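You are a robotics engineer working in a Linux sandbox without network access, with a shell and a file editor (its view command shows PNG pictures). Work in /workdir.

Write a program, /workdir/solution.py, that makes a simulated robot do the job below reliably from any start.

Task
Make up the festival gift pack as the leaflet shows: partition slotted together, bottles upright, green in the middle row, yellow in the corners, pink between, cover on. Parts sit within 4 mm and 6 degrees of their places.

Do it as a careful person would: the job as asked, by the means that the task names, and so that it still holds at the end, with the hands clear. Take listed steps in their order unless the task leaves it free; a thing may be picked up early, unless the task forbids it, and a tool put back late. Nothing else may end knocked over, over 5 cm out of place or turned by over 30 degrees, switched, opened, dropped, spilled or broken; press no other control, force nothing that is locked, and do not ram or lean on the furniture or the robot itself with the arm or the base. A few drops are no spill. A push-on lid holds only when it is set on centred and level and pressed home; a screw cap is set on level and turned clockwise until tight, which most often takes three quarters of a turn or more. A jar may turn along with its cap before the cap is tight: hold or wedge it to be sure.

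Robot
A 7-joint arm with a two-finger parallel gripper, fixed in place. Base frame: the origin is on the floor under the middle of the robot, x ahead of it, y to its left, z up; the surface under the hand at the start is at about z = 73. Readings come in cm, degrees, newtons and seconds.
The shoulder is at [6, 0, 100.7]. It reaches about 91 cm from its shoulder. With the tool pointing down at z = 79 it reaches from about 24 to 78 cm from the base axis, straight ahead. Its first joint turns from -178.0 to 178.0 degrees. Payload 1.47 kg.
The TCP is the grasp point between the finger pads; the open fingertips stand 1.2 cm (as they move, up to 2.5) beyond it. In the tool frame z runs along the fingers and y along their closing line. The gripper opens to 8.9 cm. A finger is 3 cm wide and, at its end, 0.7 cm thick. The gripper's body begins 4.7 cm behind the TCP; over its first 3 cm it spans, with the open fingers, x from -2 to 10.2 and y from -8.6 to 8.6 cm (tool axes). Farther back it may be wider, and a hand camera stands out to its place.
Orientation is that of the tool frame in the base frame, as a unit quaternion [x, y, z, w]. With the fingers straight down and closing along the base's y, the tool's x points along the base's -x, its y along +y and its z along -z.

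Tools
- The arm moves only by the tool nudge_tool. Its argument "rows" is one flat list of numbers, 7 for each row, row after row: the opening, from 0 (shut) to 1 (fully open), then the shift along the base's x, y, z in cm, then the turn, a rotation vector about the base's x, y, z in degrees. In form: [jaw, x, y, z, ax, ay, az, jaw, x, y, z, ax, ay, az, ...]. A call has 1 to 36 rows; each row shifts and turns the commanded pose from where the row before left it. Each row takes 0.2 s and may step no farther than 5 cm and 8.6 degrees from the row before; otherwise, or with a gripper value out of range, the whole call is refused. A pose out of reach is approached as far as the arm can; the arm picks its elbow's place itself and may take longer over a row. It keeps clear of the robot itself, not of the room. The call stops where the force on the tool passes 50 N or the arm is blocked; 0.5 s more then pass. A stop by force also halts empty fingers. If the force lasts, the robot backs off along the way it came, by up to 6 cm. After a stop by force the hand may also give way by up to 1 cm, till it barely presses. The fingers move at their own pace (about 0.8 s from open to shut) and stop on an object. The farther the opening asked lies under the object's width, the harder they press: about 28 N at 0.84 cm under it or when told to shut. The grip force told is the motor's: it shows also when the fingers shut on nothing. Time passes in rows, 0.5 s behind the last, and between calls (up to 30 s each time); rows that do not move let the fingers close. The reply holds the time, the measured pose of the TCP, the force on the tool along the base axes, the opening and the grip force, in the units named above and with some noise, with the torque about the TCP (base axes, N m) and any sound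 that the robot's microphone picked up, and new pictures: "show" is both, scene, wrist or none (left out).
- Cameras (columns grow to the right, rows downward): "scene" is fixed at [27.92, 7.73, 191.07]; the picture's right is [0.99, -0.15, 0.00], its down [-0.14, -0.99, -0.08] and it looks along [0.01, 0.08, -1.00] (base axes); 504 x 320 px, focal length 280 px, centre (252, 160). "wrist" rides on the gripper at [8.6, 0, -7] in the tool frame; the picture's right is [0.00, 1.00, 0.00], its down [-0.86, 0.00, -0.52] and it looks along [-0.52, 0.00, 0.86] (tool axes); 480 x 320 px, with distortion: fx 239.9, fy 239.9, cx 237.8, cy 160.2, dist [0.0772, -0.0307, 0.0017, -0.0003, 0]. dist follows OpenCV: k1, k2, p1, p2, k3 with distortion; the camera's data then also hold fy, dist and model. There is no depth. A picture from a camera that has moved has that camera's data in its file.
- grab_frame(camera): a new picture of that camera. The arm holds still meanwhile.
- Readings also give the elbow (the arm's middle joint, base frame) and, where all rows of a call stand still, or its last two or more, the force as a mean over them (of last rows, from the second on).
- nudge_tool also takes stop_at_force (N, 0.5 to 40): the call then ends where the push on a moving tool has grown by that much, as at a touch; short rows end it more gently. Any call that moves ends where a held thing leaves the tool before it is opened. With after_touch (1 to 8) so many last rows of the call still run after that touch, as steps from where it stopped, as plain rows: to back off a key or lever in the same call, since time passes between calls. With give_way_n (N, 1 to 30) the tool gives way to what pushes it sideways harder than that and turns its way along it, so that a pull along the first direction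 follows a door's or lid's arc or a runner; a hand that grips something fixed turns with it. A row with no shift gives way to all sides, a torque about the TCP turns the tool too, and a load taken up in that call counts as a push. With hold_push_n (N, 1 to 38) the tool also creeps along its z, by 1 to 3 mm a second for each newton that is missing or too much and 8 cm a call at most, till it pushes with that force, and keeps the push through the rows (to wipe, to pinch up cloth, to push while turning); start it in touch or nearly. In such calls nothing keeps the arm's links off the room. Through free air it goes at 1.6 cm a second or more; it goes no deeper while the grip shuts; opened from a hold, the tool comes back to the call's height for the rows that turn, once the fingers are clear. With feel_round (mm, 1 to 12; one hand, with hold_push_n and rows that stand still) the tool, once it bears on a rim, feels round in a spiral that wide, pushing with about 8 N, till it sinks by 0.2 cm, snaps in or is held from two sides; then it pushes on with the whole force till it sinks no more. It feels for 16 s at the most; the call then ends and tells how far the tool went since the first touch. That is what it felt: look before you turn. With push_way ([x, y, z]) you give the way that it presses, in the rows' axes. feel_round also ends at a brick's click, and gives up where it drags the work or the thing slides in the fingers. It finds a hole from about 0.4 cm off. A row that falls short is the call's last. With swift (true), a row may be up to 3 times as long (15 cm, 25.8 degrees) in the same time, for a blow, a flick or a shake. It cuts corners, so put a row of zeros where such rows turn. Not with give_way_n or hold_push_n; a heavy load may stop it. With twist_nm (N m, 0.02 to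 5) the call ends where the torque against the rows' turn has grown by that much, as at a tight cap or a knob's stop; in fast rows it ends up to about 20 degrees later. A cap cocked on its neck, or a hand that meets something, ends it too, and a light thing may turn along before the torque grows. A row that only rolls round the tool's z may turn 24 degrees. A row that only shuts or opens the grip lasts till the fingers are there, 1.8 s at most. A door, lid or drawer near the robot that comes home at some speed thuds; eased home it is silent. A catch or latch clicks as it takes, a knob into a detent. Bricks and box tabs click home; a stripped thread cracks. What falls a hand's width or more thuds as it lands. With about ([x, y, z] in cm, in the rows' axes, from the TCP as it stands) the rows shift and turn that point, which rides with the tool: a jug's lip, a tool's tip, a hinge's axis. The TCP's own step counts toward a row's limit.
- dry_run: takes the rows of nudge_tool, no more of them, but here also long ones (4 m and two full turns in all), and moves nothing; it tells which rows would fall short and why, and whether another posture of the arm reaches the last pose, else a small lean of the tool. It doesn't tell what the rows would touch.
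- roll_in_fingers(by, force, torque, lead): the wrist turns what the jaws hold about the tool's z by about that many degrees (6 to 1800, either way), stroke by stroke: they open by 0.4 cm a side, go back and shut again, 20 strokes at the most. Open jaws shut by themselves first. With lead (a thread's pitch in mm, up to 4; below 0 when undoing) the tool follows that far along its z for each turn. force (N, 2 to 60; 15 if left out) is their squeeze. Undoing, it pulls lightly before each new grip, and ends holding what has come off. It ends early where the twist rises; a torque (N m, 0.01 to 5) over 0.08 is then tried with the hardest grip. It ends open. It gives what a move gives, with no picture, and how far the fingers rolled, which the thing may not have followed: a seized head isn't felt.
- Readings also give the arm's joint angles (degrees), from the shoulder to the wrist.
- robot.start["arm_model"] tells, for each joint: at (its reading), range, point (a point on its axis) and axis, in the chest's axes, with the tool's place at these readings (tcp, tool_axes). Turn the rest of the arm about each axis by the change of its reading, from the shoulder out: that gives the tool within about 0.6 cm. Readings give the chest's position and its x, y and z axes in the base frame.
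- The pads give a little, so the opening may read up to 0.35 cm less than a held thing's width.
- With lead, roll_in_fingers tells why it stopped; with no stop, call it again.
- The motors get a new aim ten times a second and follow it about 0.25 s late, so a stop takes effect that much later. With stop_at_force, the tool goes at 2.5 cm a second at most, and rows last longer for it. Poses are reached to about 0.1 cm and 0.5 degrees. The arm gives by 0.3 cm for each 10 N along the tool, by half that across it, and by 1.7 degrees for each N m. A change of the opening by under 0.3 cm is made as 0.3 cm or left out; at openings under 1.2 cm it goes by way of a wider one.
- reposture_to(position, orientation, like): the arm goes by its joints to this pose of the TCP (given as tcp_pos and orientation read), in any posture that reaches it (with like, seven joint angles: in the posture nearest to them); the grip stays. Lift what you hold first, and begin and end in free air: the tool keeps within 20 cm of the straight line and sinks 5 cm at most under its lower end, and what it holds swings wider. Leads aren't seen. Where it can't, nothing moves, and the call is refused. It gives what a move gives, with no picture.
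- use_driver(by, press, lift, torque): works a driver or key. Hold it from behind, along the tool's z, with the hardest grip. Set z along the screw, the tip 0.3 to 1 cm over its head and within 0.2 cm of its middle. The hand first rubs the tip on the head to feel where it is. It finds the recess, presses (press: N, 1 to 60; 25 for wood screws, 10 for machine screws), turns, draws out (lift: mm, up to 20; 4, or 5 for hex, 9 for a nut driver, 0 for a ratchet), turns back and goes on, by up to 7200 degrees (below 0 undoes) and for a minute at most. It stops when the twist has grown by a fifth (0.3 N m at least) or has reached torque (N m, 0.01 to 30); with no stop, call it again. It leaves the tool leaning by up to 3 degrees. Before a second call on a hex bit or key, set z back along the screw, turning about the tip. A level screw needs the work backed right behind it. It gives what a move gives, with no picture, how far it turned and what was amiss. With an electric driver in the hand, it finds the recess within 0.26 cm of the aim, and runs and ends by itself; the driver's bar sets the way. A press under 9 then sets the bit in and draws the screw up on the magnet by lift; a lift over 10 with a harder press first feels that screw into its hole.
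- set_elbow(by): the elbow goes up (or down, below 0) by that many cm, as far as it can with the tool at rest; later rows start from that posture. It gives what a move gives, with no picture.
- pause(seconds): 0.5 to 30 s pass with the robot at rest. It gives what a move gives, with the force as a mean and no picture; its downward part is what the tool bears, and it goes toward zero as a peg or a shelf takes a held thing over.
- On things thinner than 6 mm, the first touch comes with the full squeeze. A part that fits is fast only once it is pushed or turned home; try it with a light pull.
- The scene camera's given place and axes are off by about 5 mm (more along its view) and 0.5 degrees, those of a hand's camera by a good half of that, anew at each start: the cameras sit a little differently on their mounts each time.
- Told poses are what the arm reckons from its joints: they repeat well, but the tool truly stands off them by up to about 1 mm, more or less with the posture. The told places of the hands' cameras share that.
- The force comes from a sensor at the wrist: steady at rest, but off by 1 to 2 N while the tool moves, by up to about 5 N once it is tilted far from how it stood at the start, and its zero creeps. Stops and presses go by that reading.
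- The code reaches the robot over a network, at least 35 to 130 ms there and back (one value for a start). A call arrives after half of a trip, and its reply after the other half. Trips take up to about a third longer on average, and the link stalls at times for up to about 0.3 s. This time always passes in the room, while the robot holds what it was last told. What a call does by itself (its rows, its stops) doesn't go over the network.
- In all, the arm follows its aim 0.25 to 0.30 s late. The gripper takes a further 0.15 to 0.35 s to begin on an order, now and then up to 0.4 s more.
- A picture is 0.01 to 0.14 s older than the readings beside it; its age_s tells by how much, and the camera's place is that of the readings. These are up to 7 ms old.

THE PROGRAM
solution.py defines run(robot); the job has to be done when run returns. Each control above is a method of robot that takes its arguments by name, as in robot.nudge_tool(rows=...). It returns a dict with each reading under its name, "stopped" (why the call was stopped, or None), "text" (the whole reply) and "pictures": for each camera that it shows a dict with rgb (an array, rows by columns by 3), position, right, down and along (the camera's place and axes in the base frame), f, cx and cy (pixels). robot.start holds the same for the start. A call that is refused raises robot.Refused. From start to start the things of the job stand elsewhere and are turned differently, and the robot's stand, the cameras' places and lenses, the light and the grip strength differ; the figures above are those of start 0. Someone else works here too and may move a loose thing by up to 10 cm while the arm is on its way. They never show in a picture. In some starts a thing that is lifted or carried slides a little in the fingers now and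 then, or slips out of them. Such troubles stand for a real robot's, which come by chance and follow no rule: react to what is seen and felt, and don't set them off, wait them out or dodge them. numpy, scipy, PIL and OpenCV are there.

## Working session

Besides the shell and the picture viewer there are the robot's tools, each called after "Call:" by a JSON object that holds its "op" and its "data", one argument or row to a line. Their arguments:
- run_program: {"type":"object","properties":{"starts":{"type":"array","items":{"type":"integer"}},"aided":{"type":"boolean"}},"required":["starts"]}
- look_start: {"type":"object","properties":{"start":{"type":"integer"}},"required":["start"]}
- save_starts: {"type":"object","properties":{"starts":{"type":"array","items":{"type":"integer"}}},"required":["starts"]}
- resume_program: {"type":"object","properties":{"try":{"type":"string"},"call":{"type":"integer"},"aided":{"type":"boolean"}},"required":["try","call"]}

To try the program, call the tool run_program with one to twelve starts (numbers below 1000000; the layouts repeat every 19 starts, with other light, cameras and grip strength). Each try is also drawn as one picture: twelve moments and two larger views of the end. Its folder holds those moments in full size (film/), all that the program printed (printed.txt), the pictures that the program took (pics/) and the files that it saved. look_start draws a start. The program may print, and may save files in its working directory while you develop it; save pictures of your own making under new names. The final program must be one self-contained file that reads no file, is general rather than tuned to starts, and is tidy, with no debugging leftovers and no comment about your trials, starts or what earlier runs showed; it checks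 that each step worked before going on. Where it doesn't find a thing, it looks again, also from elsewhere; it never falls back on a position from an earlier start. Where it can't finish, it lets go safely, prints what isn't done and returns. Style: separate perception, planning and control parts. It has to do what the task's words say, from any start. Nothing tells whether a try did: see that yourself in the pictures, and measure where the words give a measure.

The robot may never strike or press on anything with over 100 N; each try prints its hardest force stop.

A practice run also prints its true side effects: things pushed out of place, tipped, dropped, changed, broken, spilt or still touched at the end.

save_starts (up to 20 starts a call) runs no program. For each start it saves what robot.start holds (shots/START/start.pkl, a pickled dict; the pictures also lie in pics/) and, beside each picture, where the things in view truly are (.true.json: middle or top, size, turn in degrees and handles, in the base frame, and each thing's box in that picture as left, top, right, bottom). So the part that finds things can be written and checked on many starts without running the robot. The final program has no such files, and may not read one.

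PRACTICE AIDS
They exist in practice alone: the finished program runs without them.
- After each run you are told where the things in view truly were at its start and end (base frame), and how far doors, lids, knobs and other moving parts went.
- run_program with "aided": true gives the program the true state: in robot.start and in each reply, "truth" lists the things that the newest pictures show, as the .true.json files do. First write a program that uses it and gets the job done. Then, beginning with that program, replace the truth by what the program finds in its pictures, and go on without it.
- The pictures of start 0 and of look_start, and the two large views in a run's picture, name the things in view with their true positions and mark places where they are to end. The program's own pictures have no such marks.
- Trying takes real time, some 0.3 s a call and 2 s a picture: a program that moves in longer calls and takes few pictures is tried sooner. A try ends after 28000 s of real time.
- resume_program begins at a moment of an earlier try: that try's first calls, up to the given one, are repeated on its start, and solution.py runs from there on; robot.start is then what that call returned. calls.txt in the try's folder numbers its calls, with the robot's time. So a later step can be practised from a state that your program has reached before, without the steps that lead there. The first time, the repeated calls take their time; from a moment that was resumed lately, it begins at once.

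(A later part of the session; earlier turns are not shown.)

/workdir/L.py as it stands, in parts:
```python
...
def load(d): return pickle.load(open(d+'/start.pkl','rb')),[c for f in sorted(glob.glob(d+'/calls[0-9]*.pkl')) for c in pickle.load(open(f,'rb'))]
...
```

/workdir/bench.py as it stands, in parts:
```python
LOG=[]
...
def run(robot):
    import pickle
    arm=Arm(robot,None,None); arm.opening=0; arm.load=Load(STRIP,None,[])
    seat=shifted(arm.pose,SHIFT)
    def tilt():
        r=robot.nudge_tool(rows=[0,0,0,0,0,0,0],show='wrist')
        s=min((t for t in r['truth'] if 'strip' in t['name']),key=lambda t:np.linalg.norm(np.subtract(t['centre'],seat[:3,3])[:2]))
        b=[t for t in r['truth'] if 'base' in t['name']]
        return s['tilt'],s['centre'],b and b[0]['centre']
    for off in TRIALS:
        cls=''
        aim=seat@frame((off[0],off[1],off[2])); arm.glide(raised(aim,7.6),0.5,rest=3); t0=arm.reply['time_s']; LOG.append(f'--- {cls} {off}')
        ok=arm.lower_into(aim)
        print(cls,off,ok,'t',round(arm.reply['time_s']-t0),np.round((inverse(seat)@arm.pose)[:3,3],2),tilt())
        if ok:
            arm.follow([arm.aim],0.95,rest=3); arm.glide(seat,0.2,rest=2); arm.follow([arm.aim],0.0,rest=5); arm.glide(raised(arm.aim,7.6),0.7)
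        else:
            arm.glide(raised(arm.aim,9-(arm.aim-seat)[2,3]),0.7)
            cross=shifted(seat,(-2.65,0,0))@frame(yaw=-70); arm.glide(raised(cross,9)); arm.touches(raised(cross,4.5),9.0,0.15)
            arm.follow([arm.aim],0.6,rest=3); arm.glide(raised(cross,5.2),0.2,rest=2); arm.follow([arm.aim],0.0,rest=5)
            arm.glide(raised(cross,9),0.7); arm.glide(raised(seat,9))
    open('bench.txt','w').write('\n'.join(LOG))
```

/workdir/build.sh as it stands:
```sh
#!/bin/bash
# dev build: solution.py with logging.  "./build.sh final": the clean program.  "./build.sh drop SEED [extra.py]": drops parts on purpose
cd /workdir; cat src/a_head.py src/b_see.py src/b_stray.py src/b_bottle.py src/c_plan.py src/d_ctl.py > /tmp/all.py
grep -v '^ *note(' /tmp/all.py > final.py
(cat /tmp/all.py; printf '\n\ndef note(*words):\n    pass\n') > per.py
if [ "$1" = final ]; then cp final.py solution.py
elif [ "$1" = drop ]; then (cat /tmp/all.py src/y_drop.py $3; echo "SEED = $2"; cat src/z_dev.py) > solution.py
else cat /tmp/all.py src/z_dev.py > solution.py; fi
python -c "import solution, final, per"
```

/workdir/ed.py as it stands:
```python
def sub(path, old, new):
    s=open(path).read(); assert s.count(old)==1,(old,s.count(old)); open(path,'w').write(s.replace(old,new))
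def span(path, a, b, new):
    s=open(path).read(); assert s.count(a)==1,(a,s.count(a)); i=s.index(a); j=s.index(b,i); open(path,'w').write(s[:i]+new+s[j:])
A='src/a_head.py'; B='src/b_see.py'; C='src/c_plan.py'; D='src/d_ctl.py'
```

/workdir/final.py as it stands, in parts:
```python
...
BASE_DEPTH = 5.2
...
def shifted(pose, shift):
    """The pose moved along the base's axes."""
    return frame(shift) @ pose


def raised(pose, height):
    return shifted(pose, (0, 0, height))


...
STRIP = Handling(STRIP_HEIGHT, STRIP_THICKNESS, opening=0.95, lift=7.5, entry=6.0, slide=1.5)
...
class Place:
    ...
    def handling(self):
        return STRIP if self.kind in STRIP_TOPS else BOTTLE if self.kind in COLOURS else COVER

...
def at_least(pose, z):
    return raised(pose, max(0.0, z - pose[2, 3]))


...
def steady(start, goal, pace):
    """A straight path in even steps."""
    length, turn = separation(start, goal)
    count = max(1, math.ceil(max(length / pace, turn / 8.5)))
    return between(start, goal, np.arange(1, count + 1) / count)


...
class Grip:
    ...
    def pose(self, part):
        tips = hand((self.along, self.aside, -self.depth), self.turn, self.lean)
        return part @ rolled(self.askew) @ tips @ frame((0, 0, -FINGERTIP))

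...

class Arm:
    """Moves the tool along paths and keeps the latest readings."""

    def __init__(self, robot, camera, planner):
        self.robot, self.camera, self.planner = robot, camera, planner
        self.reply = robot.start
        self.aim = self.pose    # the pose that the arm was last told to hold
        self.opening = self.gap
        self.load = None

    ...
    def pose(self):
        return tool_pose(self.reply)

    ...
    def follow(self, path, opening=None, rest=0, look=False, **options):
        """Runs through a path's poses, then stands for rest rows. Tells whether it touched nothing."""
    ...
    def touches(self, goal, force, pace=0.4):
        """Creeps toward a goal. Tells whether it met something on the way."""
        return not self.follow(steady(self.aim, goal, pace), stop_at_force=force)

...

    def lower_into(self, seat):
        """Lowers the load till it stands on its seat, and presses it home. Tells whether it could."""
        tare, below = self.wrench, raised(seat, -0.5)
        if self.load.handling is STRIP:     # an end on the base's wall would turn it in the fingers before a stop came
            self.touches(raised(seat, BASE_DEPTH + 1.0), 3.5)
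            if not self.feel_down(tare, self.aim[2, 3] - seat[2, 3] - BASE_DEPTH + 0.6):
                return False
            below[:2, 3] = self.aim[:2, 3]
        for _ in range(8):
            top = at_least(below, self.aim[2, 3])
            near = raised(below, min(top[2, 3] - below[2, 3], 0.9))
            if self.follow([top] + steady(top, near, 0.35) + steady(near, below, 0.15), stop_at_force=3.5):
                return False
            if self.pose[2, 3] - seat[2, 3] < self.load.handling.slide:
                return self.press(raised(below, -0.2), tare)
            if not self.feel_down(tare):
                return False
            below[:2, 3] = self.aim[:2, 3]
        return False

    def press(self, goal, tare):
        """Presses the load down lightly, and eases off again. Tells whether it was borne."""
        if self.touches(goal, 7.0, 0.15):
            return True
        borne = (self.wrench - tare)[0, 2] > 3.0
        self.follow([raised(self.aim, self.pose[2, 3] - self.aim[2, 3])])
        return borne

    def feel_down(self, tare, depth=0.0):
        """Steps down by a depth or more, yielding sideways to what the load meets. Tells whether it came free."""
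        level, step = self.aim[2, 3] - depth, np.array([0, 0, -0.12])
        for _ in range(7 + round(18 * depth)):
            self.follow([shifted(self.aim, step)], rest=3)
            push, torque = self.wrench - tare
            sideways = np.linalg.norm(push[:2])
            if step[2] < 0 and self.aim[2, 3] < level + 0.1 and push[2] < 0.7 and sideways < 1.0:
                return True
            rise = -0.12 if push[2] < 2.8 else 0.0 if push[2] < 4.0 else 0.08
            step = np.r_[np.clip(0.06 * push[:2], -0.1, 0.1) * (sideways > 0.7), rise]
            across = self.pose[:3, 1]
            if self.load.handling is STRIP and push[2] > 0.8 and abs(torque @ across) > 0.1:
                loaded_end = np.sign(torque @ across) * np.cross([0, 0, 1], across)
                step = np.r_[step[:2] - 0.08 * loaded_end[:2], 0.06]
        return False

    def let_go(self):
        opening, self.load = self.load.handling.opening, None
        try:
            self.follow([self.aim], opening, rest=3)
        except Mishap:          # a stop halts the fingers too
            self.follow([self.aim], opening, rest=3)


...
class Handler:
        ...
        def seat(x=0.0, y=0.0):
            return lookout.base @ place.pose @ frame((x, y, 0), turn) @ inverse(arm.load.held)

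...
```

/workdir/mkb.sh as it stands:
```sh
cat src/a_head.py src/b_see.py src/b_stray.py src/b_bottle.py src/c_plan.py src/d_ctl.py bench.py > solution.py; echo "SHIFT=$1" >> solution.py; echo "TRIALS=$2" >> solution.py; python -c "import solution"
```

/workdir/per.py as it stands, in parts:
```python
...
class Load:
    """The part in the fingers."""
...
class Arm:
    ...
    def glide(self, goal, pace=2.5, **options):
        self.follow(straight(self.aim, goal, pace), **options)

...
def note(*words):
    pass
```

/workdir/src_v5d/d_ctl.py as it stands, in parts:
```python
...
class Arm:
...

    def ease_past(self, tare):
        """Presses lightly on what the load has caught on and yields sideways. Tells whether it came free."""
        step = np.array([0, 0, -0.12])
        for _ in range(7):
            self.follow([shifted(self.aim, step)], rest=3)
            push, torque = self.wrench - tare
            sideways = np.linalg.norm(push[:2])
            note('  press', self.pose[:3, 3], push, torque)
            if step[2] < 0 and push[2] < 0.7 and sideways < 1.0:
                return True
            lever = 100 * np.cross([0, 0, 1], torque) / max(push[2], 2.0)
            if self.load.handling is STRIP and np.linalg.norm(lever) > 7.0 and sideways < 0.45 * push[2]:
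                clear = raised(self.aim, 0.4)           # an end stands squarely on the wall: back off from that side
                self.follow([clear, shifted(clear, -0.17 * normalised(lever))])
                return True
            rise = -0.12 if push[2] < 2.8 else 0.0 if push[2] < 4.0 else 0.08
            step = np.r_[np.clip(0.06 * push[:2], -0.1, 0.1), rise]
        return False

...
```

```bash
cd /workdir; cat > e_tmp.py <<'E'
from ed import *
span(D,"    def lower_into(self, seat):","    def press(self, goal, tare):",'''    def lower_into(self, seat):
        """Lowers the load till it stands on its seat, and presses it home. Tells whether it could."""
        tare, below = self.wrench, raised(seat, -0.5)
        if self.load.handling is STRIP:
            if not self.thread_in(raised(seat, BASE_DEPTH), tare):
                return False
            below[:2, 3] = self.aim[:2, 3]
        for _ in range(8):
            top = at_least(below, self.aim[2, 3])
            near = raised(below, min(top[2, 3] - below[2, 3], 0.9))
            if self.follow([top] + steady(top, near, 0.35) + steady(near, below, 0.15), stop_at_force=3.5):
                return False
            note('down', self.pose[:3, 3] - seat[:3, 3])
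            if self.pose[2, 3] - seat[2, 3] < self.load.handling.slide:
                return self.press(raised(below, -0.2), tare)
            if not self.ease_past(tare):
                return False
            below[:2, 3] = self.aim[:2, 3]
        return False

    def thread_in(self, mouth, tare):
        """Feels a strip in past the base's lip. It backs off from an end that bears, lest it turn in the fingers."""
        self.touches(raised(mouth, 1.0), 3.5)
        across = self.pose[:3, 1]
        step, along = np.array([0, 0, -0.12]), np.cross([0, 0, 1], across)
        for _ in range(45):
            push, torque = self.feel(step, tare)
            step = np.r_[yielding(push), -0.12]
            if push[2] > 1.0:
                step += [0, 0, 0.17] - 0.08 * np.sign(torque @ across) * along
            elif self.aim[2, 3] < mouth[2, 3] - 0.55:
                return True
        return False

''')
span(D,"    def feel_down(self, tare, depth=0.0):","    def let_go(self):",'''    def ease_past(self, tare):
        """Presses lightly on what the load has caught on and yields sideways. Tells whether it came free."""
        step = np.array([0, 0, -0.12])
        for _ in range(7):
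            push, _ = self.feel(step, tare)
            if step[2] < 0 and push[2] < 0.7 and np.linalg.norm(push[:2]) < 1.0:
                return True
            step = np.r_[yielding(push), -0.12 if push[2] < 2.8 else 0.0 if push[2] < 4.0 else 0.08]
        return False

    def feel(self, step, tare):
        """Takes a small step, and returns the push and the torque that the load then meets."""
        self.follow([shifted(self.aim, step)], rest=3)
        note('  press', self.pose[:3, 3], *(self.wrench - tare))
        return self.wrench - tare

''')
sub(D,'''class Arm:
''','''def yielding(push):
    """The level step by which the hand gives way to a push."""
    return np.clip(0.06 * push[:2], -0.1, 0.1) * (np.linalg.norm(push[:2]) > 0.6)


class Arm:
''')
E
python e_tmp.py; ./build.sh; awk 'length>120' final.py
bash mkb.sh "(0.09,-0.22,-7.6)" "[(0,0,0),(0.25,0,0),(-0.25,0,0),(0,0.2,0),(0,-0.2,0),(0.4,-0.1,0),(-0.4,0.1,0),(-0.4,0.1,0),(-0.4,-0.15,0),(0.25,0.1,0.9),(-0.25,-0.1,0.6),(0.15,0.15,0),(-0.15,-0.15,0),(0,0.3,0),(0,-0.3,0),(0.55,0,0),(-0.55,0,0)]"
```

```text
(no output)
```

Call:
{"op": "resume_program", "data": {
  "try": "056_start108",
  "call": 33,
  "aided": true
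}}

```text
start 108: the program crashed; ended at 421 s after 216 calls; force stops 0; side effects: none; picture: runs/061_start108/film.png
truly, at the start (base frame, cm): gift pack base middle [36.4, 49.8, 76.0], turned 93.0 degrees; gift pack cover middle [18.8, 75.1, 79.5], turned -46.0 degrees; long partition strip middle [9.3, 66.0, 76.8], turned -46.0 degrees; long partition strip middle [11.0, 67.6, 76.8], turned -46.0 degrees; short partition strip middle [4.3, 61.2, 76.8], turned -46.0 degrees; short partition strip middle [6.0, 62.8, 76.8], turned -46.0 degrees; short partition strip middle [7.7, 64.4, 76.8], turned -46.0 degrees; mango sherbet bottle middle [50.1, 19.8, 80.0], turned 72.0 degrees; rose sherbet bottle middle [55.7, 14.2, 80.0], turned 63.0 degrees; rose sherbet bottle middle [61.1, 19.6, 80.0], turned 45.0 degrees; mango sherbet bottle middle [55.4, 25.2, 80.0], turned 54.0 degrees; khus sherbet bottle middle [44.4, 25.5, 80.0], turned 18.0 degrees; khus sherbet bottle middle [49.7, 30.9, 80.0], turned 63.0 degrees; khus sherbet bottle middle [55.1, 36.2, 80.0], turned 45.0 degrees; khus sherbet bottle middle [58.9, 42.6, 80.0], turned -69.0 degrees; mango sherbet bottle middle [60.8, 30.6, 80.0], turned 36.0 degrees
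truly, at the end (base frame, cm): gift pack base middle [36.4, 49.9, 76.0], turned 93.0 degrees; gift pack cover middle [18.8, 75.1, 79.5], turned -46.0 degrees; long partition strip middle [39.0, 50.0, 76.8], turned -87.0 degrees; long partition strip middle [11.0, 67.6, 76.8], turned -46.0 degrees; short partition strip middle [4.3, 61.2, 76.8], turned -46.0 degrees; short partition strip middle [6.0, 62.8, 76.8], turned -46.0 degrees; short partition strip middle [7.7, 64.4, 76.8], turned -46.0 degrees; mango sherbet bottle middle [50.1, 19.8, 80.0], turned 72.0 degrees; rose sherbet bottle middle [55.7, 14.2, 80.0], turned 63.0 degrees; rose sherbet bottle middle [61.1, 19.6, 80.0], turned 45.0 degrees; mango sherbet bottle middle [55.4, 25.2, 80.0], turned 54.0 degrees; khus sherbet bottle middle [44.4, 25.5, 80.0], turned 18.0 degrees; khus sherbet bottle middle [49.7, 30.9, 80.0], turned 63.0 degrees; khus sherbet bottle middle [55.1, 36.2, 80.0], turned 45.0 degrees; khus sherbet bottle middle [58.9, 42.6, 80.0], turned -69.0 degrees; mango sherbet bottle middle [60.8, 30.6, 80.0], turned 36.0 degrees
 (0, 0, 0) True t 26 [0.12 0.04 0.07] (0, [39.1, 49.9, 76.8], [36.4, 49.8, 76.0])
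 (0.25, 0, 0) True t 30 [-0.07  0.01 -0.02] (0, [39.1, 49.8, 76.8], [36.4, 49.8, 76.0])
 (-0.25, 0, 0) True t 30 [ 0.03 -0.01 -0.01] (0, [39.1, 49.9, 76.8], [36.4, 49.8, 76.0])
 (0, 0.2, 0) True t 25 [0.   0.15 0.01] (0, [39.2, 49.9, 76.8], [36.5, 49.8, 76.0])
 (0, -0.2, 0) True t 32 [ 0.13 -0.02  0.  ] (0, [39.0, 50.0, 76.8], [36.4, 49.8, 76.0])
 (0.4, -0.1, 0) True t 38 [-0.17 -0.09  0.01] (0, [39.0, 49.8, 76.9], [36.4, 49.8, 76.0])
 (-0.4, 0.1, 0) True t 37 [0.09 0.03 0.03] (0, [39.1, 50.0, 76.8], [36.4, 49.8, 76.0])
 (-0.4, 0.1, 0) True t 42 [0.04 0.03 0.03] (0, [39.1, 50.0, 76.8], [36.4, 49.8, 76.0])
Traceback (most recent call last):
  File "solution.py", line 2613, in run
    arm.follow([arm.aim],0.95,rest=3); arm.glide(seat,0.2,rest=2); arm.follow([arm.aim],0.0,rest=5); arm.glide(raised(arm.aim,7.6),0.7)
                                                                                                     ~~~~~~~~~^^^^^^^^^^^^^^^^^^^^^^^^^
  File "solution.py", line 1651, in glide
    self.follow(straight(self.aim, goal, pace), **options)
    ~~~~~~~~~~~^^^^^^^^^^^^^^^^^^^^^^^^^^^^^^^^^^^^^^^^^^^
  File "solution.py", line 1617, in follow
    self.take_stock(settled=rest >= 2 and not path)
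    ~~~~~~~~~~~~~~~^^^^^^^^^^^^^^^^^^^^^^^^^^^^^^^^
  File "solution.py", line 1646, in take_stock
    raise Mishap('the part slipped out of the fingers')
<run_path>.Mishap: the part slipped out of the fingers
```

```bash
cd /workdir; python - <<'E'
s=open('/workdir/bench.py').read()
s=s.replace("arm.follow([arm.aim],0.95,rest=3); arm.glide(seat,0.2,rest=2); arm.follow([arm.aim],0.0,rest=5); arm.glide(raised(arm.aim,7.6),0.7)",
"""arm.load=None
            while True:
                arm.follow([arm.aim],0.95,rest=3); arm.glide(seat,0.3,rest=2); arm.follow([arm.aim],0.0,rest=5); arm.glide(raised(arm.aim,7.6),1.5)
                if arm.gap>0.15: break
            arm.load=Load(STRIP,None,[])""")
s=s.replace("        print(cls,off,ok","        open('bench.txt','w').write('\\n'.join(LOG)); print(cls,off,ok")
open('/workdir/bench.py','w').write(s)
E
bash mkb.sh "(0.09,-0.22,-7.6)" "[(-0.4,-0.15,0),(0.25,0.1,0.9),(-0.25,-0.1,0.6),(0.15,0.15,0),(-0.15,-0.15,0),(0,0.3,0),(0,-0.3,0),(0.55,0,0),(-0.55,0,0)]"
```

```text
(no output)
```

Call:
{"op": "resume_program", "data": {
  "try": "056_start108",
  "call": 33,
  "aided": true
}}

```text
start 108: the program ran to its end; ended at 450 s after 241 calls; force stops 0; side effects: gift long is still touched; picture: runs/062_start108/film.png
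truly, at the start (base frame, cm): gift pack base middle [36.4, 49.8, 76.0], turned 93.0 degrees; gift pack cover middle [18.8, 75.1, 79.5], turned -46.0 degrees; long partition strip middle [9.3, 66.0, 76.8], turned -46.0 degrees; long partition strip middle [11.0, 67.6, 76.8], turned -46.0 degrees; short partition strip middle [4.3, 61.2, 76.8], turned -46.0 degrees; short partition strip middle [6.0, 62.8, 76.8], turned -46.0 degrees; short partition strip middle [7.7, 64.4, 76.8], turned -46.0 degrees; mango sherbet bottle middle [50.1, 19.8, 80.0], turned 72.0 degrees; rose sherbet bottle middle [55.7, 14.2, 80.0], turned 63.0 degrees; rose sherbet bottle middle [61.1, 19.6, 80.0], turned 45.0 degrees; mango sherbet bottle middle [55.4, 25.2, 80.0], turned 54.0 degrees; khus sherbet bottle middle [44.4, 25.5, 80.0], turned 18.0 degrees; khus sherbet bottle middle [49.7, 30.9, 80.0], turned 63.0 degrees; khus sherbet bottle middle [55.1, 36.2, 80.0], turned 45.0 degrees; khus sherbet bottle middle [58.9, 42.6, 80.0], turned -69.0 degrees; mango sherbet bottle middle [60.8, 30.6, 80.0], turned 36.0 degrees
truly, at the end (base frame, cm): gift pack base middle [36.4, 49.8, 76.0], turned 93.0 degrees; gift pack cover middle [18.8, 75.1, 79.5], turned -46.0 degrees; long partition strip middle [39.1, 50.0, 84.4], turned -88.0 degrees; long partition strip middle [11.0, 67.6, 76.8], turned -46.0 degrees; short partition strip middle [4.3, 61.2, 76.8], turned -46.0 degrees; short partition strip middle [6.0, 62.8, 76.8], turned -46.0 degrees; short partition strip middle [7.7, 64.4, 76.8], turned -46.0 degrees; mango sherbet bottle middle [50.1, 19.8, 80.0], turned 72.0 degrees; rose sherbet bottle middle [55.7, 14.2, 80.0], turned 63.0 degrees; rose sherbet bottle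 middle [61.1, 19.6, 80.0], turned 45.0 degrees; mango sherbet bottle middle [55.4, 25.2, 80.0], turned 54.0 degrees; khus sherbet bottle middle [44.4, 25.5, 80.0], turned 18.0 degrees; khus sherbet bottle middle [49.7, 30.9, 80.0], turned 63.0 degrees; khus sherbet bottle middle [55.1, 36.2, 80.0], turned 45.0 degrees; khus sherbet bottle middle [58.9, 42.6, 80.0], turned -69.0 degrees; mango sherbet bottle middle [60.8, 30.6, 80.0], turned 36.0 degrees
 (-0.4, -0.15, 0) True t 36 [ 0.18 -0.11  0.06] (0, [38.9, 50.0, 76.8], [36.3, 49.8, 76.0])
 (0.25, 0.1, 0.9) True t 31 [-0.09 -0.02  0.02] (0, [39.0, 49.9, 76.8], [36.4, 49.8, 76.0])
 (-0.25, -0.1, 0.6) True t 29 [ 0.07 -0.02  0.04] (0, [39.1, 50.0, 76.8], [36.4, 49.8, 76.0])
 (0.15, 0.15, 0) True t 28 [-0.02  0.07  0.05] (0, [39.1, 50.0, 76.8], [36.5, 49.8, 76.0])
 (-0.15, -0.15, 0) True t 26 [-0.16 -0.07  0.02] (0, [39.0, 49.8, 76.8], [36.4, 49.8, 76.0])
 (0, 0.3, 0) True t 30 [0.16 0.06 0.06] (0, [39.1, 49.9, 76.8], [36.4, 49.8, 76.0])
 (0, -0.3, 0) True t 30 [ 0.01 -0.06  0.  ] (0, [39.0, 49.9, 76.8], [36.4, 49.8, 76.0])
 (0.55, 0, 0) True t 41 [-0.04 -0.02 -0.  ] (0, [39.1, 49.9, 76.8], [36.4, 49.8, 76.0])
 (-0.55, 0, 0) True t 38 [0.07 0.03 0.01] (0, [39.1, 50.0, 76.8], [36.4, 49.8, 76.0])
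```

```bash
cd /workdir; ./build.sh; cp -r src src_v6a
```

```text
(no output)
```

Call:
{"op": "run_program", "data": {
  "starts": [82,83,84,85,86,87,88,89,90,91],
  "aided": true
}}

```text
start 82: the program ran to its end; ended at 941 s after 407 calls; force stops 0; side effects: none; picture: runs/063_start82/film.png
truly, at the start (base frame, cm): gift pack base middle [33.3, 37.3, 76.0], turned 41.0 degrees; gift pack cover middle [15.6, 65.8, 79.5], turned -45.0 degrees; long partition strip middle [6.3, 56.6, 76.8], turned -45.0 degrees; long partition strip middle [7.9, 58.2, 76.8], turned -45.0 degrees; short partition strip middle [1.4, 51.7, 76.8], turned -45.0 degrees; short partition strip middle [3.0, 53.3, 76.8], turned -45.0 degrees; short partition strip middle [4.7, 55.0, 76.8], turned -45.0 degrees; mango sherbet bottle middle [47.6, 6.8, 80.0], turned 74.0 degrees; rose sherbet bottle middle [53.9, -0.4, 80.0], turned 155.0 degrees; rose sherbet bottle middle [58.6, 7.0, 80.0], turned 47.0 degrees; mango sherbet bottle middle [52.7, 12.4, 80.0], turned 56.0 degrees; khus sherbet bottle middle [41.7, 12.2, 80.0], turned 20.0 degrees; khus sherbet bottle middle [46.8, 17.8, 80.0], turned 65.0 degrees; khus sherbet bottle middle [51.9, 23.4, 80.0], turned 47.0 degrees; khus sherbet bottle middle [57.1, 29.0, 80.0], turned 29.0 degrees; mango sherbet bottle middle [57.8, 18.0, 80.0], turned 38.0 degrees
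truly, at the end (base frame, cm): gift pack base middle [33.3, 37.3, 76.0], turned 41.0 degrees; gift pack cover middle [33.3, 37.2, 83.7], turned -139.0 degrees; long partition strip middle [35.2, 35.4, 76.8], turned -139.0 degrees; short partition strip middle [33.4, 37.4, 76.8], turned -49.0 degrees; short partition strip middle [37.4, 40.8, 76.8], turned -48.0 degrees; short partition strip middle [29.4, 33.8, 76.8], turned -49.0 degrees; mango sherbet bottle middle [42.8, 38.6, 80.0], turned 112.0 degrees; rose sherbet bottle middle [38.8, 35.1, 80.0], turned -158.0 degrees; rose sherbet bottle middle [31.9, 43.1, 80.0], turned 99.0 degrees; mango sherbet bottle middle [35.7, 46.4, 80.0], turned 99.0 degrees; khus sherbet bottle middle [39.3, 42.5, 80.0], turned 54.0 degrees; khus sherbet bottle middle [35.4, 39.1, 80.0], turned 95.0 degrees; khus sherbet bottle middle [31.3, 35.6, 80.0], turned 75.0 degrees; khus sherbet bottle middle [27.3, 32.0, 80.0], turned 57.0 degrees; mango sherbet bottle middle [23.8, 35.9, 80.0], turned 83.0 degrees; rose sherbet bottle middle [28.0, 39.6, 80.0], turned 79.0 degrees
The gift pack is made up.

start 83: the program ran to its end; ended at 941 s after 410 calls; force stops 0; side effects: none; picture: runs/063_start83/film.png
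truly, at the start (base frame, cm): gift pack base middle [40.9, 34.5, 76.0], turned -134.0 degrees; gift pack cover middle [28.0, 64.9, 79.5], turned -63.0 degrees; long partition strip middle [16.3, 58.9, 76.8], turned -63.0 degrees; long partition strip middle [18.4, 60.0, 76.8], turned -63.0 degrees; short partition strip middle [10.2, 55.8, 76.8], turned -63.0 degrees; short partition strip middle [12.3, 56.8, 76.8], turned -63.0 degrees; short partition strip middle [14.3, 57.9, 76.8], turned -63.0 degrees; mango sherbet bottle middle [57.6, 4.7, 80.0], turned -44.0 degrees; rose sherbet bottle middle [63.5, 0.8, 80.0], turned 59.0 degrees; rose sherbet bottle middle [69.3, 5.8, 80.0], turned 41.0 degrees; mango sherbet bottle middle [64.0, 11.9, 80.0], turned 50.0 degrees; khus sherbet bottle middle [53.0, 12.9, 80.0], turned 14.0 degrees; khus sherbet bottle middle [58.7, 17.9, 80.0], turned 59.0 degrees; khus sherbet bottle middle [64.5, 22.9, 80.0], turned 41.0 degrees; khus sherbet bottle middle [70.2, 27.9, 80.0], turned 23.0 degrees; mango sherbet bottle middle [69.7, 16.9, 80.0], turned 32.0 degrees
truly, at the end (base frame, cm): gift pack base middle [40.8, 34.6, 76.0], turned -134.0 degrees; gift pack cover middle [40.8, 34.5, 83.7], turned -134.0 degrees; long partition strip middle [39.0, 36.5, 76.8], turned -134.0 degrees; long partition strip middle [42.8, 32.8, 76.8], turned -134.0 degrees; short partition strip middle [40.8, 34.6, 76.8], turned 136.0 degrees; short partition strip middle [44.5, 38.5, 76.8], turned 136.0 degrees; short partition strip middle [37.2, 30.8, 76.8], turned 136.0 degrees; mango sherbet bottle middle [39.0, 25.2, 80.0], turned -12.0 degrees; rose sherbet bottle middle [38.9, 40.1, 80.0], turned 109.0 degrees; rose sherbet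 bottle middle [35.1, 36.3, 80.0], turned 86.0 degrees; mango sherbet bottle middle [31.5, 32.5, 80.0], turned 91.0 degrees; khus sherbet bottle middle [42.7, 36.4, 80.0], turned 44.0 degrees; khus sherbet bottle middle [39.0, 32.6, 80.0], turned 86.0 degrees; khus sherbet bottle middle [35.3, 28.8, 80.0], turned 64.0 degrees; khus sherbet bottle middle [46.2, 40.3, 80.0], turned 44.0 degrees; mango sherbet bottle middle [42.4, 43.9, 80.0], turned 67.0 degrees
The gift pack is made up.

start 84: the program ran to its end; ended at 1031 s after 444 calls; force stops 0; side effects: none; picture: runs/063_start84/film.png
truly, at the start (base frame, cm): gift pack base middle [56.9, 15.6, 76.0], turned -16.0 degrees; gift pack cover middle [61.3, 47.9, 79.5], turned 79.0 degrees; long partition strip middle [47.6, 46.3, 76.8], turned -102.0 degrees; long partition strip middle [49.9, 45.8, 76.8], turned -102.0 degrees; short partition strip middle [40.9, 47.7, 76.8], turned -102.0 degrees; short partition strip middle [43.1, 47.2, 76.8], turned -102.0 degrees; short partition strip middle [45.4, 46.7, 76.8], turned -102.0 degrees; mango sherbet bottle middle [41.8, -11.6, 80.0], turned 20.0 degrees; rose sherbet bottle middle [40.9, -19.6, 80.0], turned 11.0 degrees; rose sherbet bottle middle [48.5, -20.5, 80.0], turned -7.0 degrees; mango sherbet bottle middle [49.4, -12.5, 80.0], turned 2.0 degrees; khus sherbet bottle middle [42.8, -3.7, 80.0], turned -34.0 degrees; khus sherbet bottle middle [50.3, -4.6, 80.0], turned 11.0 degrees; khus sherbet bottle middle [57.9, -5.4, 80.0], turned -7.0 degrees; khus sherbet bottle middle [65.4, -6.3, 80.0], turned -25.0 degrees; mango sherbet bottle middle [56.9, -13.4, 80.0], turned -16.0 degrees
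truly, at the end (base frame, cm): gift pack base middle [56.9, 15.6, 76.0], turned -16.0 degrees; gift pack cover middle [56.8, 15.6, 83.7], turned -16.0 degrees; long partition strip middle [57.6, 18.2, 76.8], turned 164.0 degrees; long partition strip middle [56.1, 13.1, 76.8], turned 164.0 degrees; short partition strip middle [56.9, 15.6, 76.8], turned -106.0 degrees; short partition strip middle [62.0, 14.1, 76.8], turned -106.0 degrees; short partition strip middle [51.7, 17.1, 76.8], turned -106.0 degrees; mango sherbet bottle middle [62.9, 8.3, 80.0], turned 47.0 degrees; rose sherbet bottle middle [57.9, 9.8, 80.0], turned 51.0 degrees; rose sherbet bottle middle [61.0, 20.0, 80.0], turned 39.0 degrees; mango sherbet bottle middle [50.7, 22.9, 80.0], turned 51.0 degrees; khus sherbet bottle middle [64.5, 13.4, 80.0], turned -15.0 degrees; khus sherbet bottle middle [59.5, 14.9, 80.0], turned 33.0 degrees; khus sherbet bottle middle [54.2, 16.4, 80.0], turned 17.0 degrees; khus sherbet bottle middle [49.3, 17.9, 80.0], turned 4.0 degrees; mango sherbet bottle middle [65.9, 18.4, 80.0], turned 16.0 degrees
yellow bottle: the part slipped out of the fingers
pink bottle: the part slipped out of the fingers
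The gift pack is made up.

start 85: the program ran to its end; ended at 63 s after 23 calls; force stops 0; side effects: none; picture: runs/063_start85/film.png
truly, at the start (base frame, cm): gift pack base middle [28.6, 41.9, 76.0], turned -51.0 degrees; gift pack cover middle [16.9, 72.5, 79.5], turned -42.0 degrees; long partition strip middle [8.1, 62.8, 76.8], turned -42.0 degrees; long partition strip middle [9.7, 64.5, 76.8], turned -42.0 degrees; short partition strip middle [3.5, 57.7, 76.8], turned -42.0 degrees; short partition strip middle [5.0, 59.4, 76.8], turned -42.0 degrees; short partition strip middle [6.6, 61.1, 76.8], turned -42.0 degrees; mango sherbet bottle middle [44.5, 17.3, 80.0], turned 74.0 degrees; rose sherbet bottle middle [49.9, 9.5, 80.0], turned 9.0 degrees; rose sherbet bottle middle [55.5, 17.3, 80.0], turned 47.0 degrees; mango sherbet bottle middle [49.7, 22.8, 80.0], turned 56.0 degrees; khus sherbet bottle middle [38.7, 22.8, 80.0], turned 20.0 degrees; khus sherbet bottle middle [43.9, 28.3, 80.0], turned 65.0 degrees; khus sherbet bottle middle [49.1, 33.8, 80.0], turned 47.0 degrees; khus sherbet bottle middle [54.3, 39.4, 80.0], turned 29.0 degrees; mango sherbet bottle middle [54.9, 28.3, 80.0], turned 38.0 degrees
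truly, at the end (base frame, cm): gift pack base middle [28.6, 41.9, 76.0], turned -51.0 degrees; gift pack cover middle [16.9, 72.5, 79.5], turned -42.0 degrees; long partition strip middle [8.1, 62.8, 76.8], turned -42.0 degrees; long partition strip middle [9.7, 64.5, 76.8], turned -42.0 degrees; short partition strip middle [3.5, 57.7, 76.8], turned -42.0 degrees; short partition strip middle [5.0, 59.4, 76.8], turned -42.0 degrees; short partition strip middle [6.6, 61.1, 76.8], turned -42.0 degrees; mango sherbet bottle middle [44.5, 17.3, 80.0], turned 74.0 degrees; rose sherbet bottle middle [49.9, 9.5, 80.0], turned 9.0 degrees; rose sherbet bottle middle [55.5, 17.3, 80.0], turned 47.0 degrees; mango sherbet bottle middle [49.7, 22.8, 80.0], turned 56.0 degrees; khus sherbet bottle middle [38.7, 22.8, 80.0], turned 20.0 degrees; khus sherbet bottle middle [43.9, 28.3, 80.0], turned 65.0 degrees; khus sherbet bottle middle [49.1, 33.8, 80.0], turned 47.0 degrees; khus sherbet bottle middle [54.3, 39.4, 80.0], turned 29.0 degrees; mango sherbet bottle middle [54.9, 28.3, 80.0], turned 38.0 degrees
Stopped: the base could not be found again.
Not put in place: long strip, long strip, short strip, short strip, short strip, green bottle, green bottle, green bottle, green bottle, yellow bottle, yellow bottle, yellow bottle, yellow bottle, pink bottle, pink bottle, pink bottle, pink bottle, cover

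start 86: the program ran to its end; ended at 920 s after 408 calls; force stops 0; side effects: none; picture: runs/063_start86/film.png
truly, at the start (base frame, cm): gift pack base middle [32.2, 34.4, 76.0], turned -51.0 degrees; gift pack cover middle [15.1, 64.0, 79.5], turned -42.0 degrees; long partition strip middle [6.4, 54.2, 76.8], turned -42.0 degrees; long partition strip middle [7.9, 55.9, 76.8], turned -42.0 degrees; short partition strip middle [1.8, 49.1, 76.8], turned -42.0 degrees; short partition strip middle [3.3, 50.8, 76.8], turned -42.0 degrees; short partition strip middle [4.8, 52.5, 76.8], turned -42.0 degrees; mango sherbet bottle middle [44.7, 3.4, 80.0], turned 157.0 degrees; rose sherbet bottle middle [51.3, -0.2, 80.0], turned 65.0 degrees; rose sherbet bottle middle [56.5, 5.3, 80.0], turned 47.0 degrees; mango sherbet bottle middle [50.6, 10.8, 80.0], turned 56.0 degrees; khus sherbet bottle middle [38.3, 10.7, 80.0], turned 43.0 degrees; khus sherbet bottle middle [44.8, 16.3, 80.0], turned 65.0 degrees; khus sherbet bottle middle [50.0, 21.8, 80.0], turned 47.0 degrees; khus sherbet bottle middle [55.2, 27.3, 80.0], turned 29.0 degrees; mango sherbet bottle middle [55.8, 16.3, 80.0], turned 38.0 degrees
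truly, at the end (base frame, cm): gift pack base middle [32.2, 34.4, 76.0], turned -51.0 degrees; gift pack cover middle [32.3, 34.4, 83.7], turned -51.0 degrees; long partition strip middle [30.2, 32.7, 76.8], turned -51.0 degrees; short partition strip middle [35.6, 30.3, 76.8], turned -141.0 degrees; short partition strip middle [29.0, 38.5, 76.8], turned -141.0 degrees; mango sherbet bottle middle [33.0, 24.7, 80.0], turned -166.0 degrees; rose sherbet bottle middle [29.8, 29.0, 80.0], turned 116.0 degrees; rose sherbet bottle middle [38.0, 35.6, 80.0], turned 89.0 degrees; mango sherbet bottle middle [41.3, 31.4, 80.0], turned 84.0 degrees; khus sherbet bottle middle [37.3, 28.2, 80.0], turned 67.0 degrees; khus sherbet bottle middle [33.9, 32.3, 80.0], turned 91.0 degrees; khus sherbet bottle middle [30.6, 36.5, 80.0], turned 77.0 degrees; khus sherbet bottle middle [27.3, 40.5, 80.0], turned 62.0 degrees; mango sherbet bottle middle [31.4, 43.9, 80.0], turned 80.0 degrees; rose sherbet bottle middle [34.7, 39.7, 80.0], turned 72.0 degrees; rose sherbet bottle middle [26.3, 33.1, 80.0], turned 117.0 degrees
The gift pack is made up.

start 87: the program ran to its end; ended at 932 s after 411 calls; force stops 0; side effects: none; picture: runs/063_start87/film.png
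truly, at the start (base frame, cm): gift pack base middle [34.8, 30.1, 76.0], turned 4.0 degrees; gift pack cover middle [22.2, 59.7, 79.5], turned -43.0 degrees; long partition strip middle [13.2, 50.1, 76.8], turned -43.0 degrees; long partition strip middle [14.8, 51.8, 76.8], turned -43.0 degrees; short partition strip middle [8.5, 45.1, 76.8], turned -43.0 degrees; short partition strip middle [10.1, 46.8, 76.8], turned -43.0 degrees; short partition strip middle [11.7, 48.5, 76.8], turned -43.0 degrees; mango sherbet bottle middle [55.1, -2.1, 80.0], turned -60.0 degrees; rose sherbet bottle middle [64.1, -8.8, 80.0], turned 49.0 degrees; rose sherbet bottle middle [68.3, -2.2, 80.0], turned 46.0 degrees; mango sherbet bottle middle [62.6, 3.4, 80.0], turned 55.0 degrees; khus sherbet bottle middle [50.1, 3.1, 80.0], turned 121.0 degrees; khus sherbet bottle middle [56.9, 9.0, 80.0], turned 64.0 degrees; khus sherbet bottle middle [62.2, 14.4, 80.0], turned 46.0 degrees; khus sherbet bottle middle [67.5, 19.8, 80.0], turned 28.0 degrees; mango sherbet bottle middle [67.9, 8.8, 80.0], turned 37.0 degrees
truly, at the end (base frame, cm): gift pack base middle [34.8, 30.0, 76.0], turned 4.0 degrees; gift pack cover middle [34.8, 29.9, 83.7], turned 4.0 degrees; long partition strip middle [35.1, 27.4, 76.8], turned -176.0 degrees; short partition strip middle [40.2, 30.4, 76.8], turned -86.0 degrees; short partition strip middle [29.7, 29.6, 76.8], turned -86.0 degrees; mango sherbet bottle middle [26.5, 34.6, 80.0], turned -2.0 degrees; rose sherbet bottle middle [32.5, 24.5, 80.0], turned 99.0 degrees; rose sherbet bottle middle [32.0, 35.0, 80.0], turned 100.0 degrees; mango sherbet bottle middle [42.4, 35.8, 80.0], turned 96.0 degrees; khus sherbet bottle middle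 [37.5, 30.2, 80.0], turned 161.0 degrees; khus sherbet bottle middle [32.1, 29.8, 80.0], turned 102.0 degrees; khus sherbet bottle middle [26.9, 29.4, 80.0], turned 85.0 degrees; khus sherbet bottle middle [42.8, 30.5, 80.0], turned 49.0 degrees; mango sherbet bottle middle [27.3, 24.1, 80.0], turned 77.0 degrees; rose sherbet bottle middle [37.3, 35.5, 80.0], turned 74.0 degrees; rose sherbet bottle middle [37.9, 25.0, 80.0], turned 103.0 degrees
The gift pack is made up.

start 88: the program ran to its end; ended at 930 s after 409 calls; force stops 0; side effects: none; picture: runs/063_start88/film.png
truly, at the start (base frame, cm): gift pack base middle [35.6, 47.2, 76.0], turned -163.0 degrees; gift pack cover middle [21.2, 74.5, 79.5], turned -50.0 degrees; long partition strip middle [11.2, 66.1, 76.8], turned -50.0 degrees; long partition strip middle [13.0, 67.5, 76.8], turned -50.0 degrees; short partition strip middle [5.9, 61.6, 76.8], turned -50.0 degrees; short partition strip middle [7.7, 63.1, 76.8], turned -50.0 degrees; short partition strip middle [9.4, 64.6, 76.8], turned -50.0 degrees; mango sherbet bottle middle [45.9, 17.7, 80.0], turned 81.0 degrees; rose sherbet bottle middle [52.4, 10.6, 80.0], turned -129.0 degrees; rose sherbet bottle middle [58.4, 17.2, 80.0], turned 38.0 degrees; mango sherbet bottle middle [53.5, 23.5, 80.0], turned 47.0 degrees; khus sherbet bottle middle [42.6, 25.1, 80.0], turned 11.0 degrees; khus sherbet bottle middle [48.6, 29.8, 80.0], turned 56.0 degrees; khus sherbet bottle middle [54.6, 34.5, 80.0], turned 38.0 degrees; khus sherbet bottle middle [60.6, 39.1, 80.0], turned 20.0 degrees; mango sherbet bottle middle [59.5, 28.2, 80.0], turned 29.0 degrees
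truly, at the end (base frame, cm): gift pack base middle [35.6, 47.2, 76.0], turned -163.0 degrees; gift pack cover middle [35.7, 47.2, 83.7], turned 17.0 degrees; long partition strip middle [34.8, 49.7, 76.8], turned -164.0 degrees; long partition strip middle [36.3, 44.7, 76.8], turned -164.0 degrees; short partition strip middle [35.6, 47.2, 76.8], turned -73.0 degrees; short partition strip middle [40.7, 48.7, 76.8], turned -73.0 degrees; short partition strip middle [30.5, 45.7, 76.8], turned -73.0 degrees; mango sherbet bottle middle [29.5, 39.7, 80.0], turned 117.0 degrees; rose sherbet bottle middle [34.6, 41.3, 80.0], turned -86.0 degrees; rose sherbet bottle middle [31.6, 51.5, 80.0], turned 83.0 degrees; mango sherbet bottle middle [26.4, 49.9, 80.0], turned 89.0 degrees; khus sherbet bottle middle [28.0, 44.8, 80.0], turned 41.0 degrees; khus sherbet bottle middle [33.1, 46.4, 80.0], turned 81.0 degrees; khus sherbet bottle middle [38.1, 47.9, 80.0], turned 59.0 degrees; khus sherbet bottle middle [43.2, 49.4, 80.0], turned 37.0 degrees; mango sherbet bottle middle [41.7, 54.5, 80.0], turned 57.0 degrees
The gift pack is made up.

start 89: the program ran to its end; ended at 940 s after 403 calls; force stops 0; side effects: none; picture: runs/063_start89/film.png
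truly, at the start (base frame, cm): gift pack base middle [36.4, 49.8, 76.0], turned 93.0 degrees; gift pack cover middle [18.8, 75.1, 79.5], turned -46.0 degrees; long partition strip middle [9.3, 66.0, 76.8], turned -46.0 degrees; long partition strip middle [11.0, 67.6, 76.8], turned -46.0 degrees; short partition strip middle [4.3, 61.2, 76.8], turned -46.0 degrees; short partition strip middle [6.0, 62.8, 76.8], turned -46.0 degrees; short partition strip middle [7.7, 64.4, 76.8], turned -46.0 degrees; mango sherbet bottle middle [50.1, 19.8, 80.0], turned 72.0 degrees; rose sherbet bottle middle [55.7, 14.2, 80.0], turned 63.0 degrees; rose sherbet bottle middle [61.1, 19.6, 80.0], turned 45.0 degrees; mango sherbet bottle middle [55.4, 25.2, 80.0], turned 54.0 degrees; khus sherbet bottle middle [44.4, 25.5, 80.0], turned 18.0 degrees; khus sherbet bottle middle [49.7, 30.9, 80.0], turned 63.0 degrees; khus sherbet bottle middle [55.1, 36.2, 80.0], turned 45.0 degrees; khus sherbet bottle middle [58.9, 42.6, 80.0], turned -69.0 degrees; mango sherbet bottle middle [60.8, 30.6, 80.0], turned 36.0 degrees
truly, at the end (base frame, cm): gift pack base middle [36.5, 49.8, 76.0], turned 93.0 degrees; gift pack cover middle [36.4, 49.8, 83.7], turned -87.0 degrees; long partition strip middle [33.8, 49.8, 76.8], turned -87.0 degrees; short partition strip middle [36.7, 44.5, 76.8], turned -177.0 degrees; short partition strip middle [36.2, 55.2, 76.8], turned -177.0 degrees; mango sherbet bottle middle [30.8, 57.4, 80.0], turned 115.0 degrees; rose sherbet bottle middle [31.0, 52.2, 80.0], turned 110.0 degrees; rose sherbet bottle middle [41.9, 47.4, 80.0], turned 79.0 degrees; mango sherbet bottle middle [42.1, 42.0, 80.0], turned 76.0 degrees; khus sherbet bottle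 middle [36.8, 41.8, 80.0], turned 38.0 degrees; khus sherbet bottle middle [36.6, 47.2, 80.0], turned 85.0 degrees; khus sherbet bottle middle [36.3, 52.4, 80.0], turned 69.0 degrees; khus sherbet bottle middle [36.0, 57.7, 80.0], turned -45.0 degrees; mango sherbet bottle middle [41.3, 57.9, 80.0], turned 66.0 degrees; rose sherbet bottle middle [41.7, 52.8, 80.0], turned 64.0 degrees; rose sherbet bottle middle [31.3, 46.9, 80.0], turned 109.0 degrees
The gift pack is made up.

start 90: the program ran to its end; ended at 984 s after 422 calls; force stops 0; side effects: none; picture: runs/063_start90/film.png
truly, at the start (base frame, cm): gift pack base middle [39.4, 47.6, 76.0], turned 153.0 degrees; gift pack cover middle [16.1, 77.6, 79.5], turned -48.0 degrees; long partition strip middle [6.4, 68.8, 76.8], turned -48.0 degrees; long partition strip middle [8.1, 70.3, 76.8], turned -48.0 degrees; short partition strip middle [1.3, 64.1, 76.8], turned -48.0 degrees; short partition strip middle [3.0, 65.7, 76.8], turned -48.0 degrees; short partition strip middle [4.7, 67.2, 76.8], turned -48.0 degrees; mango sherbet bottle middle [49.8, 14.3, 80.0], turned 70.0 degrees; rose sherbet bottle middle [56.0, 9.8, 80.0], turned -131.0 degrees; rose sherbet bottle middle [60.9, 13.7, 80.0], turned 43.0 degrees; mango sherbet bottle middle [55.4, 19.5, 80.0], turned 52.0 degrees; khus sherbet bottle middle [44.3, 20.1, 80.0], turned 16.0 degrees; khus sherbet bottle middle [49.9, 25.3, 80.0], turned 61.0 degrees; khus sherbet bottle middle [55.4, 30.5, 80.0], turned 43.0 degrees; khus sherbet bottle middle [60.9, 35.8, 80.0], turned 25.0 degrees; mango sherbet bottle middle [60.9, 24.7, 80.0], turned 34.0 degrees
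truly, at the end (base frame, cm): gift pack base middle [39.4, 47.7, 76.0], turned 153.0 degrees; gift pack cover middle [39.5, 47.6, 83.7], turned -27.0 degrees; long partition strip middle [38.2, 45.3, 76.8], turned 153.0 degrees; short partition strip middle [44.2, 45.3, 76.8], turned -117.0 degrees; short partition strip middle [34.7, 50.1, 76.8], turned -117.0 degrees; mango sherbet bottle middle [44.2, 39.3, 80.0], turned 98.0 degrees; rose sherbet bottle middle [34.6, 44.1, 80.0], turned -80.0 degrees; rose sherbet bottle middle [44.2, 51.2, 80.0], turned 82.0 degrees; mango sherbet bottle middle [30.0, 46.4, 80.0], turned 94.0 degrees; khus sherbet bottle middle [46.5, 44.1, 80.0], turned 36.0 degrees; khus sherbet bottle middle [32.3, 51.2, 80.0], turned 93.0 degrees; khus sherbet bottle middle [37.1, 49.0, 80.0], turned 69.0 degrees; khus sherbet bottle middle [41.8, 46.5, 80.0], turned 45.0 degrees; mango sherbet bottle middle [34.8, 55.9, 80.0], turned 73.0 degrees; rose sherbet bottle middle [39.5, 53.6, 80.0], turned 67.0 degrees; rose sherbet bottle middle [39.5, 41.8, 80.0], turned -23.0 degrees
pink bottle: the part slipped out of the fingers
The gift pack is made up.

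start 91: the program ran to its end; ended at 1007 s after 428 calls; force stops 0; side effects: none; picture: runs/063_start91/film.png
truly, at the start (base frame, cm): gift pack base middle [52.4, 14.2, 76.0], turned -25.0 degrees; gift pack cover middle [58.7, 45.8, 79.5], turned -93.0 degrees; long partition strip middle [45.7, 46.5, 76.8], turned -93.0 degrees; long partition strip middle [48.0, 46.4, 76.8], turned -93.0 degrees; short partition strip middle [38.8, 46.8, 76.8], turned -93.0 degrees; short partition strip middle [41.1, 46.7, 76.8], turned -93.0 degrees; short partition strip middle [43.4, 46.6, 76.8], turned -93.0 degrees; mango sherbet bottle middle [36.1, -20.7, 80.0], turned 24.0 degrees; rose sherbet bottle middle [35.7, -28.7, 80.0], turned 15.0 degrees; rose sherbet bottle middle [43.3, -29.0, 80.0], turned -3.0 degrees; mango sherbet bottle middle [43.7, -21.0, 80.0], turned 6.0 degrees; khus sherbet bottle middle [36.4, -12.7, 80.0], turned -30.0 degrees; khus sherbet bottle middle [44.0, -13.0, 80.0], turned 15.0 degrees; khus sherbet bottle middle [51.6, -13.4, 80.0], turned -3.0 degrees; khus sherbet bottle middle [59.2, -13.7, 80.0], turned -21.0 degrees; mango sherbet bottle middle [51.2, -21.3, 80.0], turned -12.0 degrees
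truly, at the end (base frame, cm): gift pack base middle [52.4, 14.2, 76.0], turned -25.0 degrees; gift pack cover middle [52.3, 14.3, 83.7], turned 155.0 degrees; long partition strip middle [53.5, 16.6, 76.8], turned 155.0 degrees; long partition strip middle [51.3, 11.8, 76.8], turned 155.0 degrees; short partition strip middle [57.2, 12.0, 76.8], turned -115.0 degrees; short partition strip middle [47.5, 16.4, 76.8], turned -115.0 degrees; mango sherbet bottle middle [57.4, 6.2, 80.0], turned 65.0 degrees; rose sherbet bottle middle [52.7, 8.3, 80.0], turned 70.0 degrees; rose sherbet bottle middle [56.9, 17.9, 80.0], turned 54.0 degrees; mango sherbet bottle middle [61.8, 15.7, 80.0], turned 51.0 degrees; khus sherbet bottle middle [59.6, 10.9, 80.0], turned 4.0 degrees; khus sherbet bottle middle [54.8, 13.1, 80.0], turned 50.0 degrees; khus sherbet bottle middle [50.0, 15.3, 80.0], turned 33.0 degrees; khus sherbet bottle middle [45.1, 17.5, 80.0], turned 18.0 degrees; mango sherbet bottle middle [47.1, 22.3, 80.0], turned 40.0 degrees; rose sherbet bottle middle [52.2, 20.1, 80.0], turned 34.0 degrees
pink bottle: the part slipped out of the fingers
The gift pack is made up.
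```

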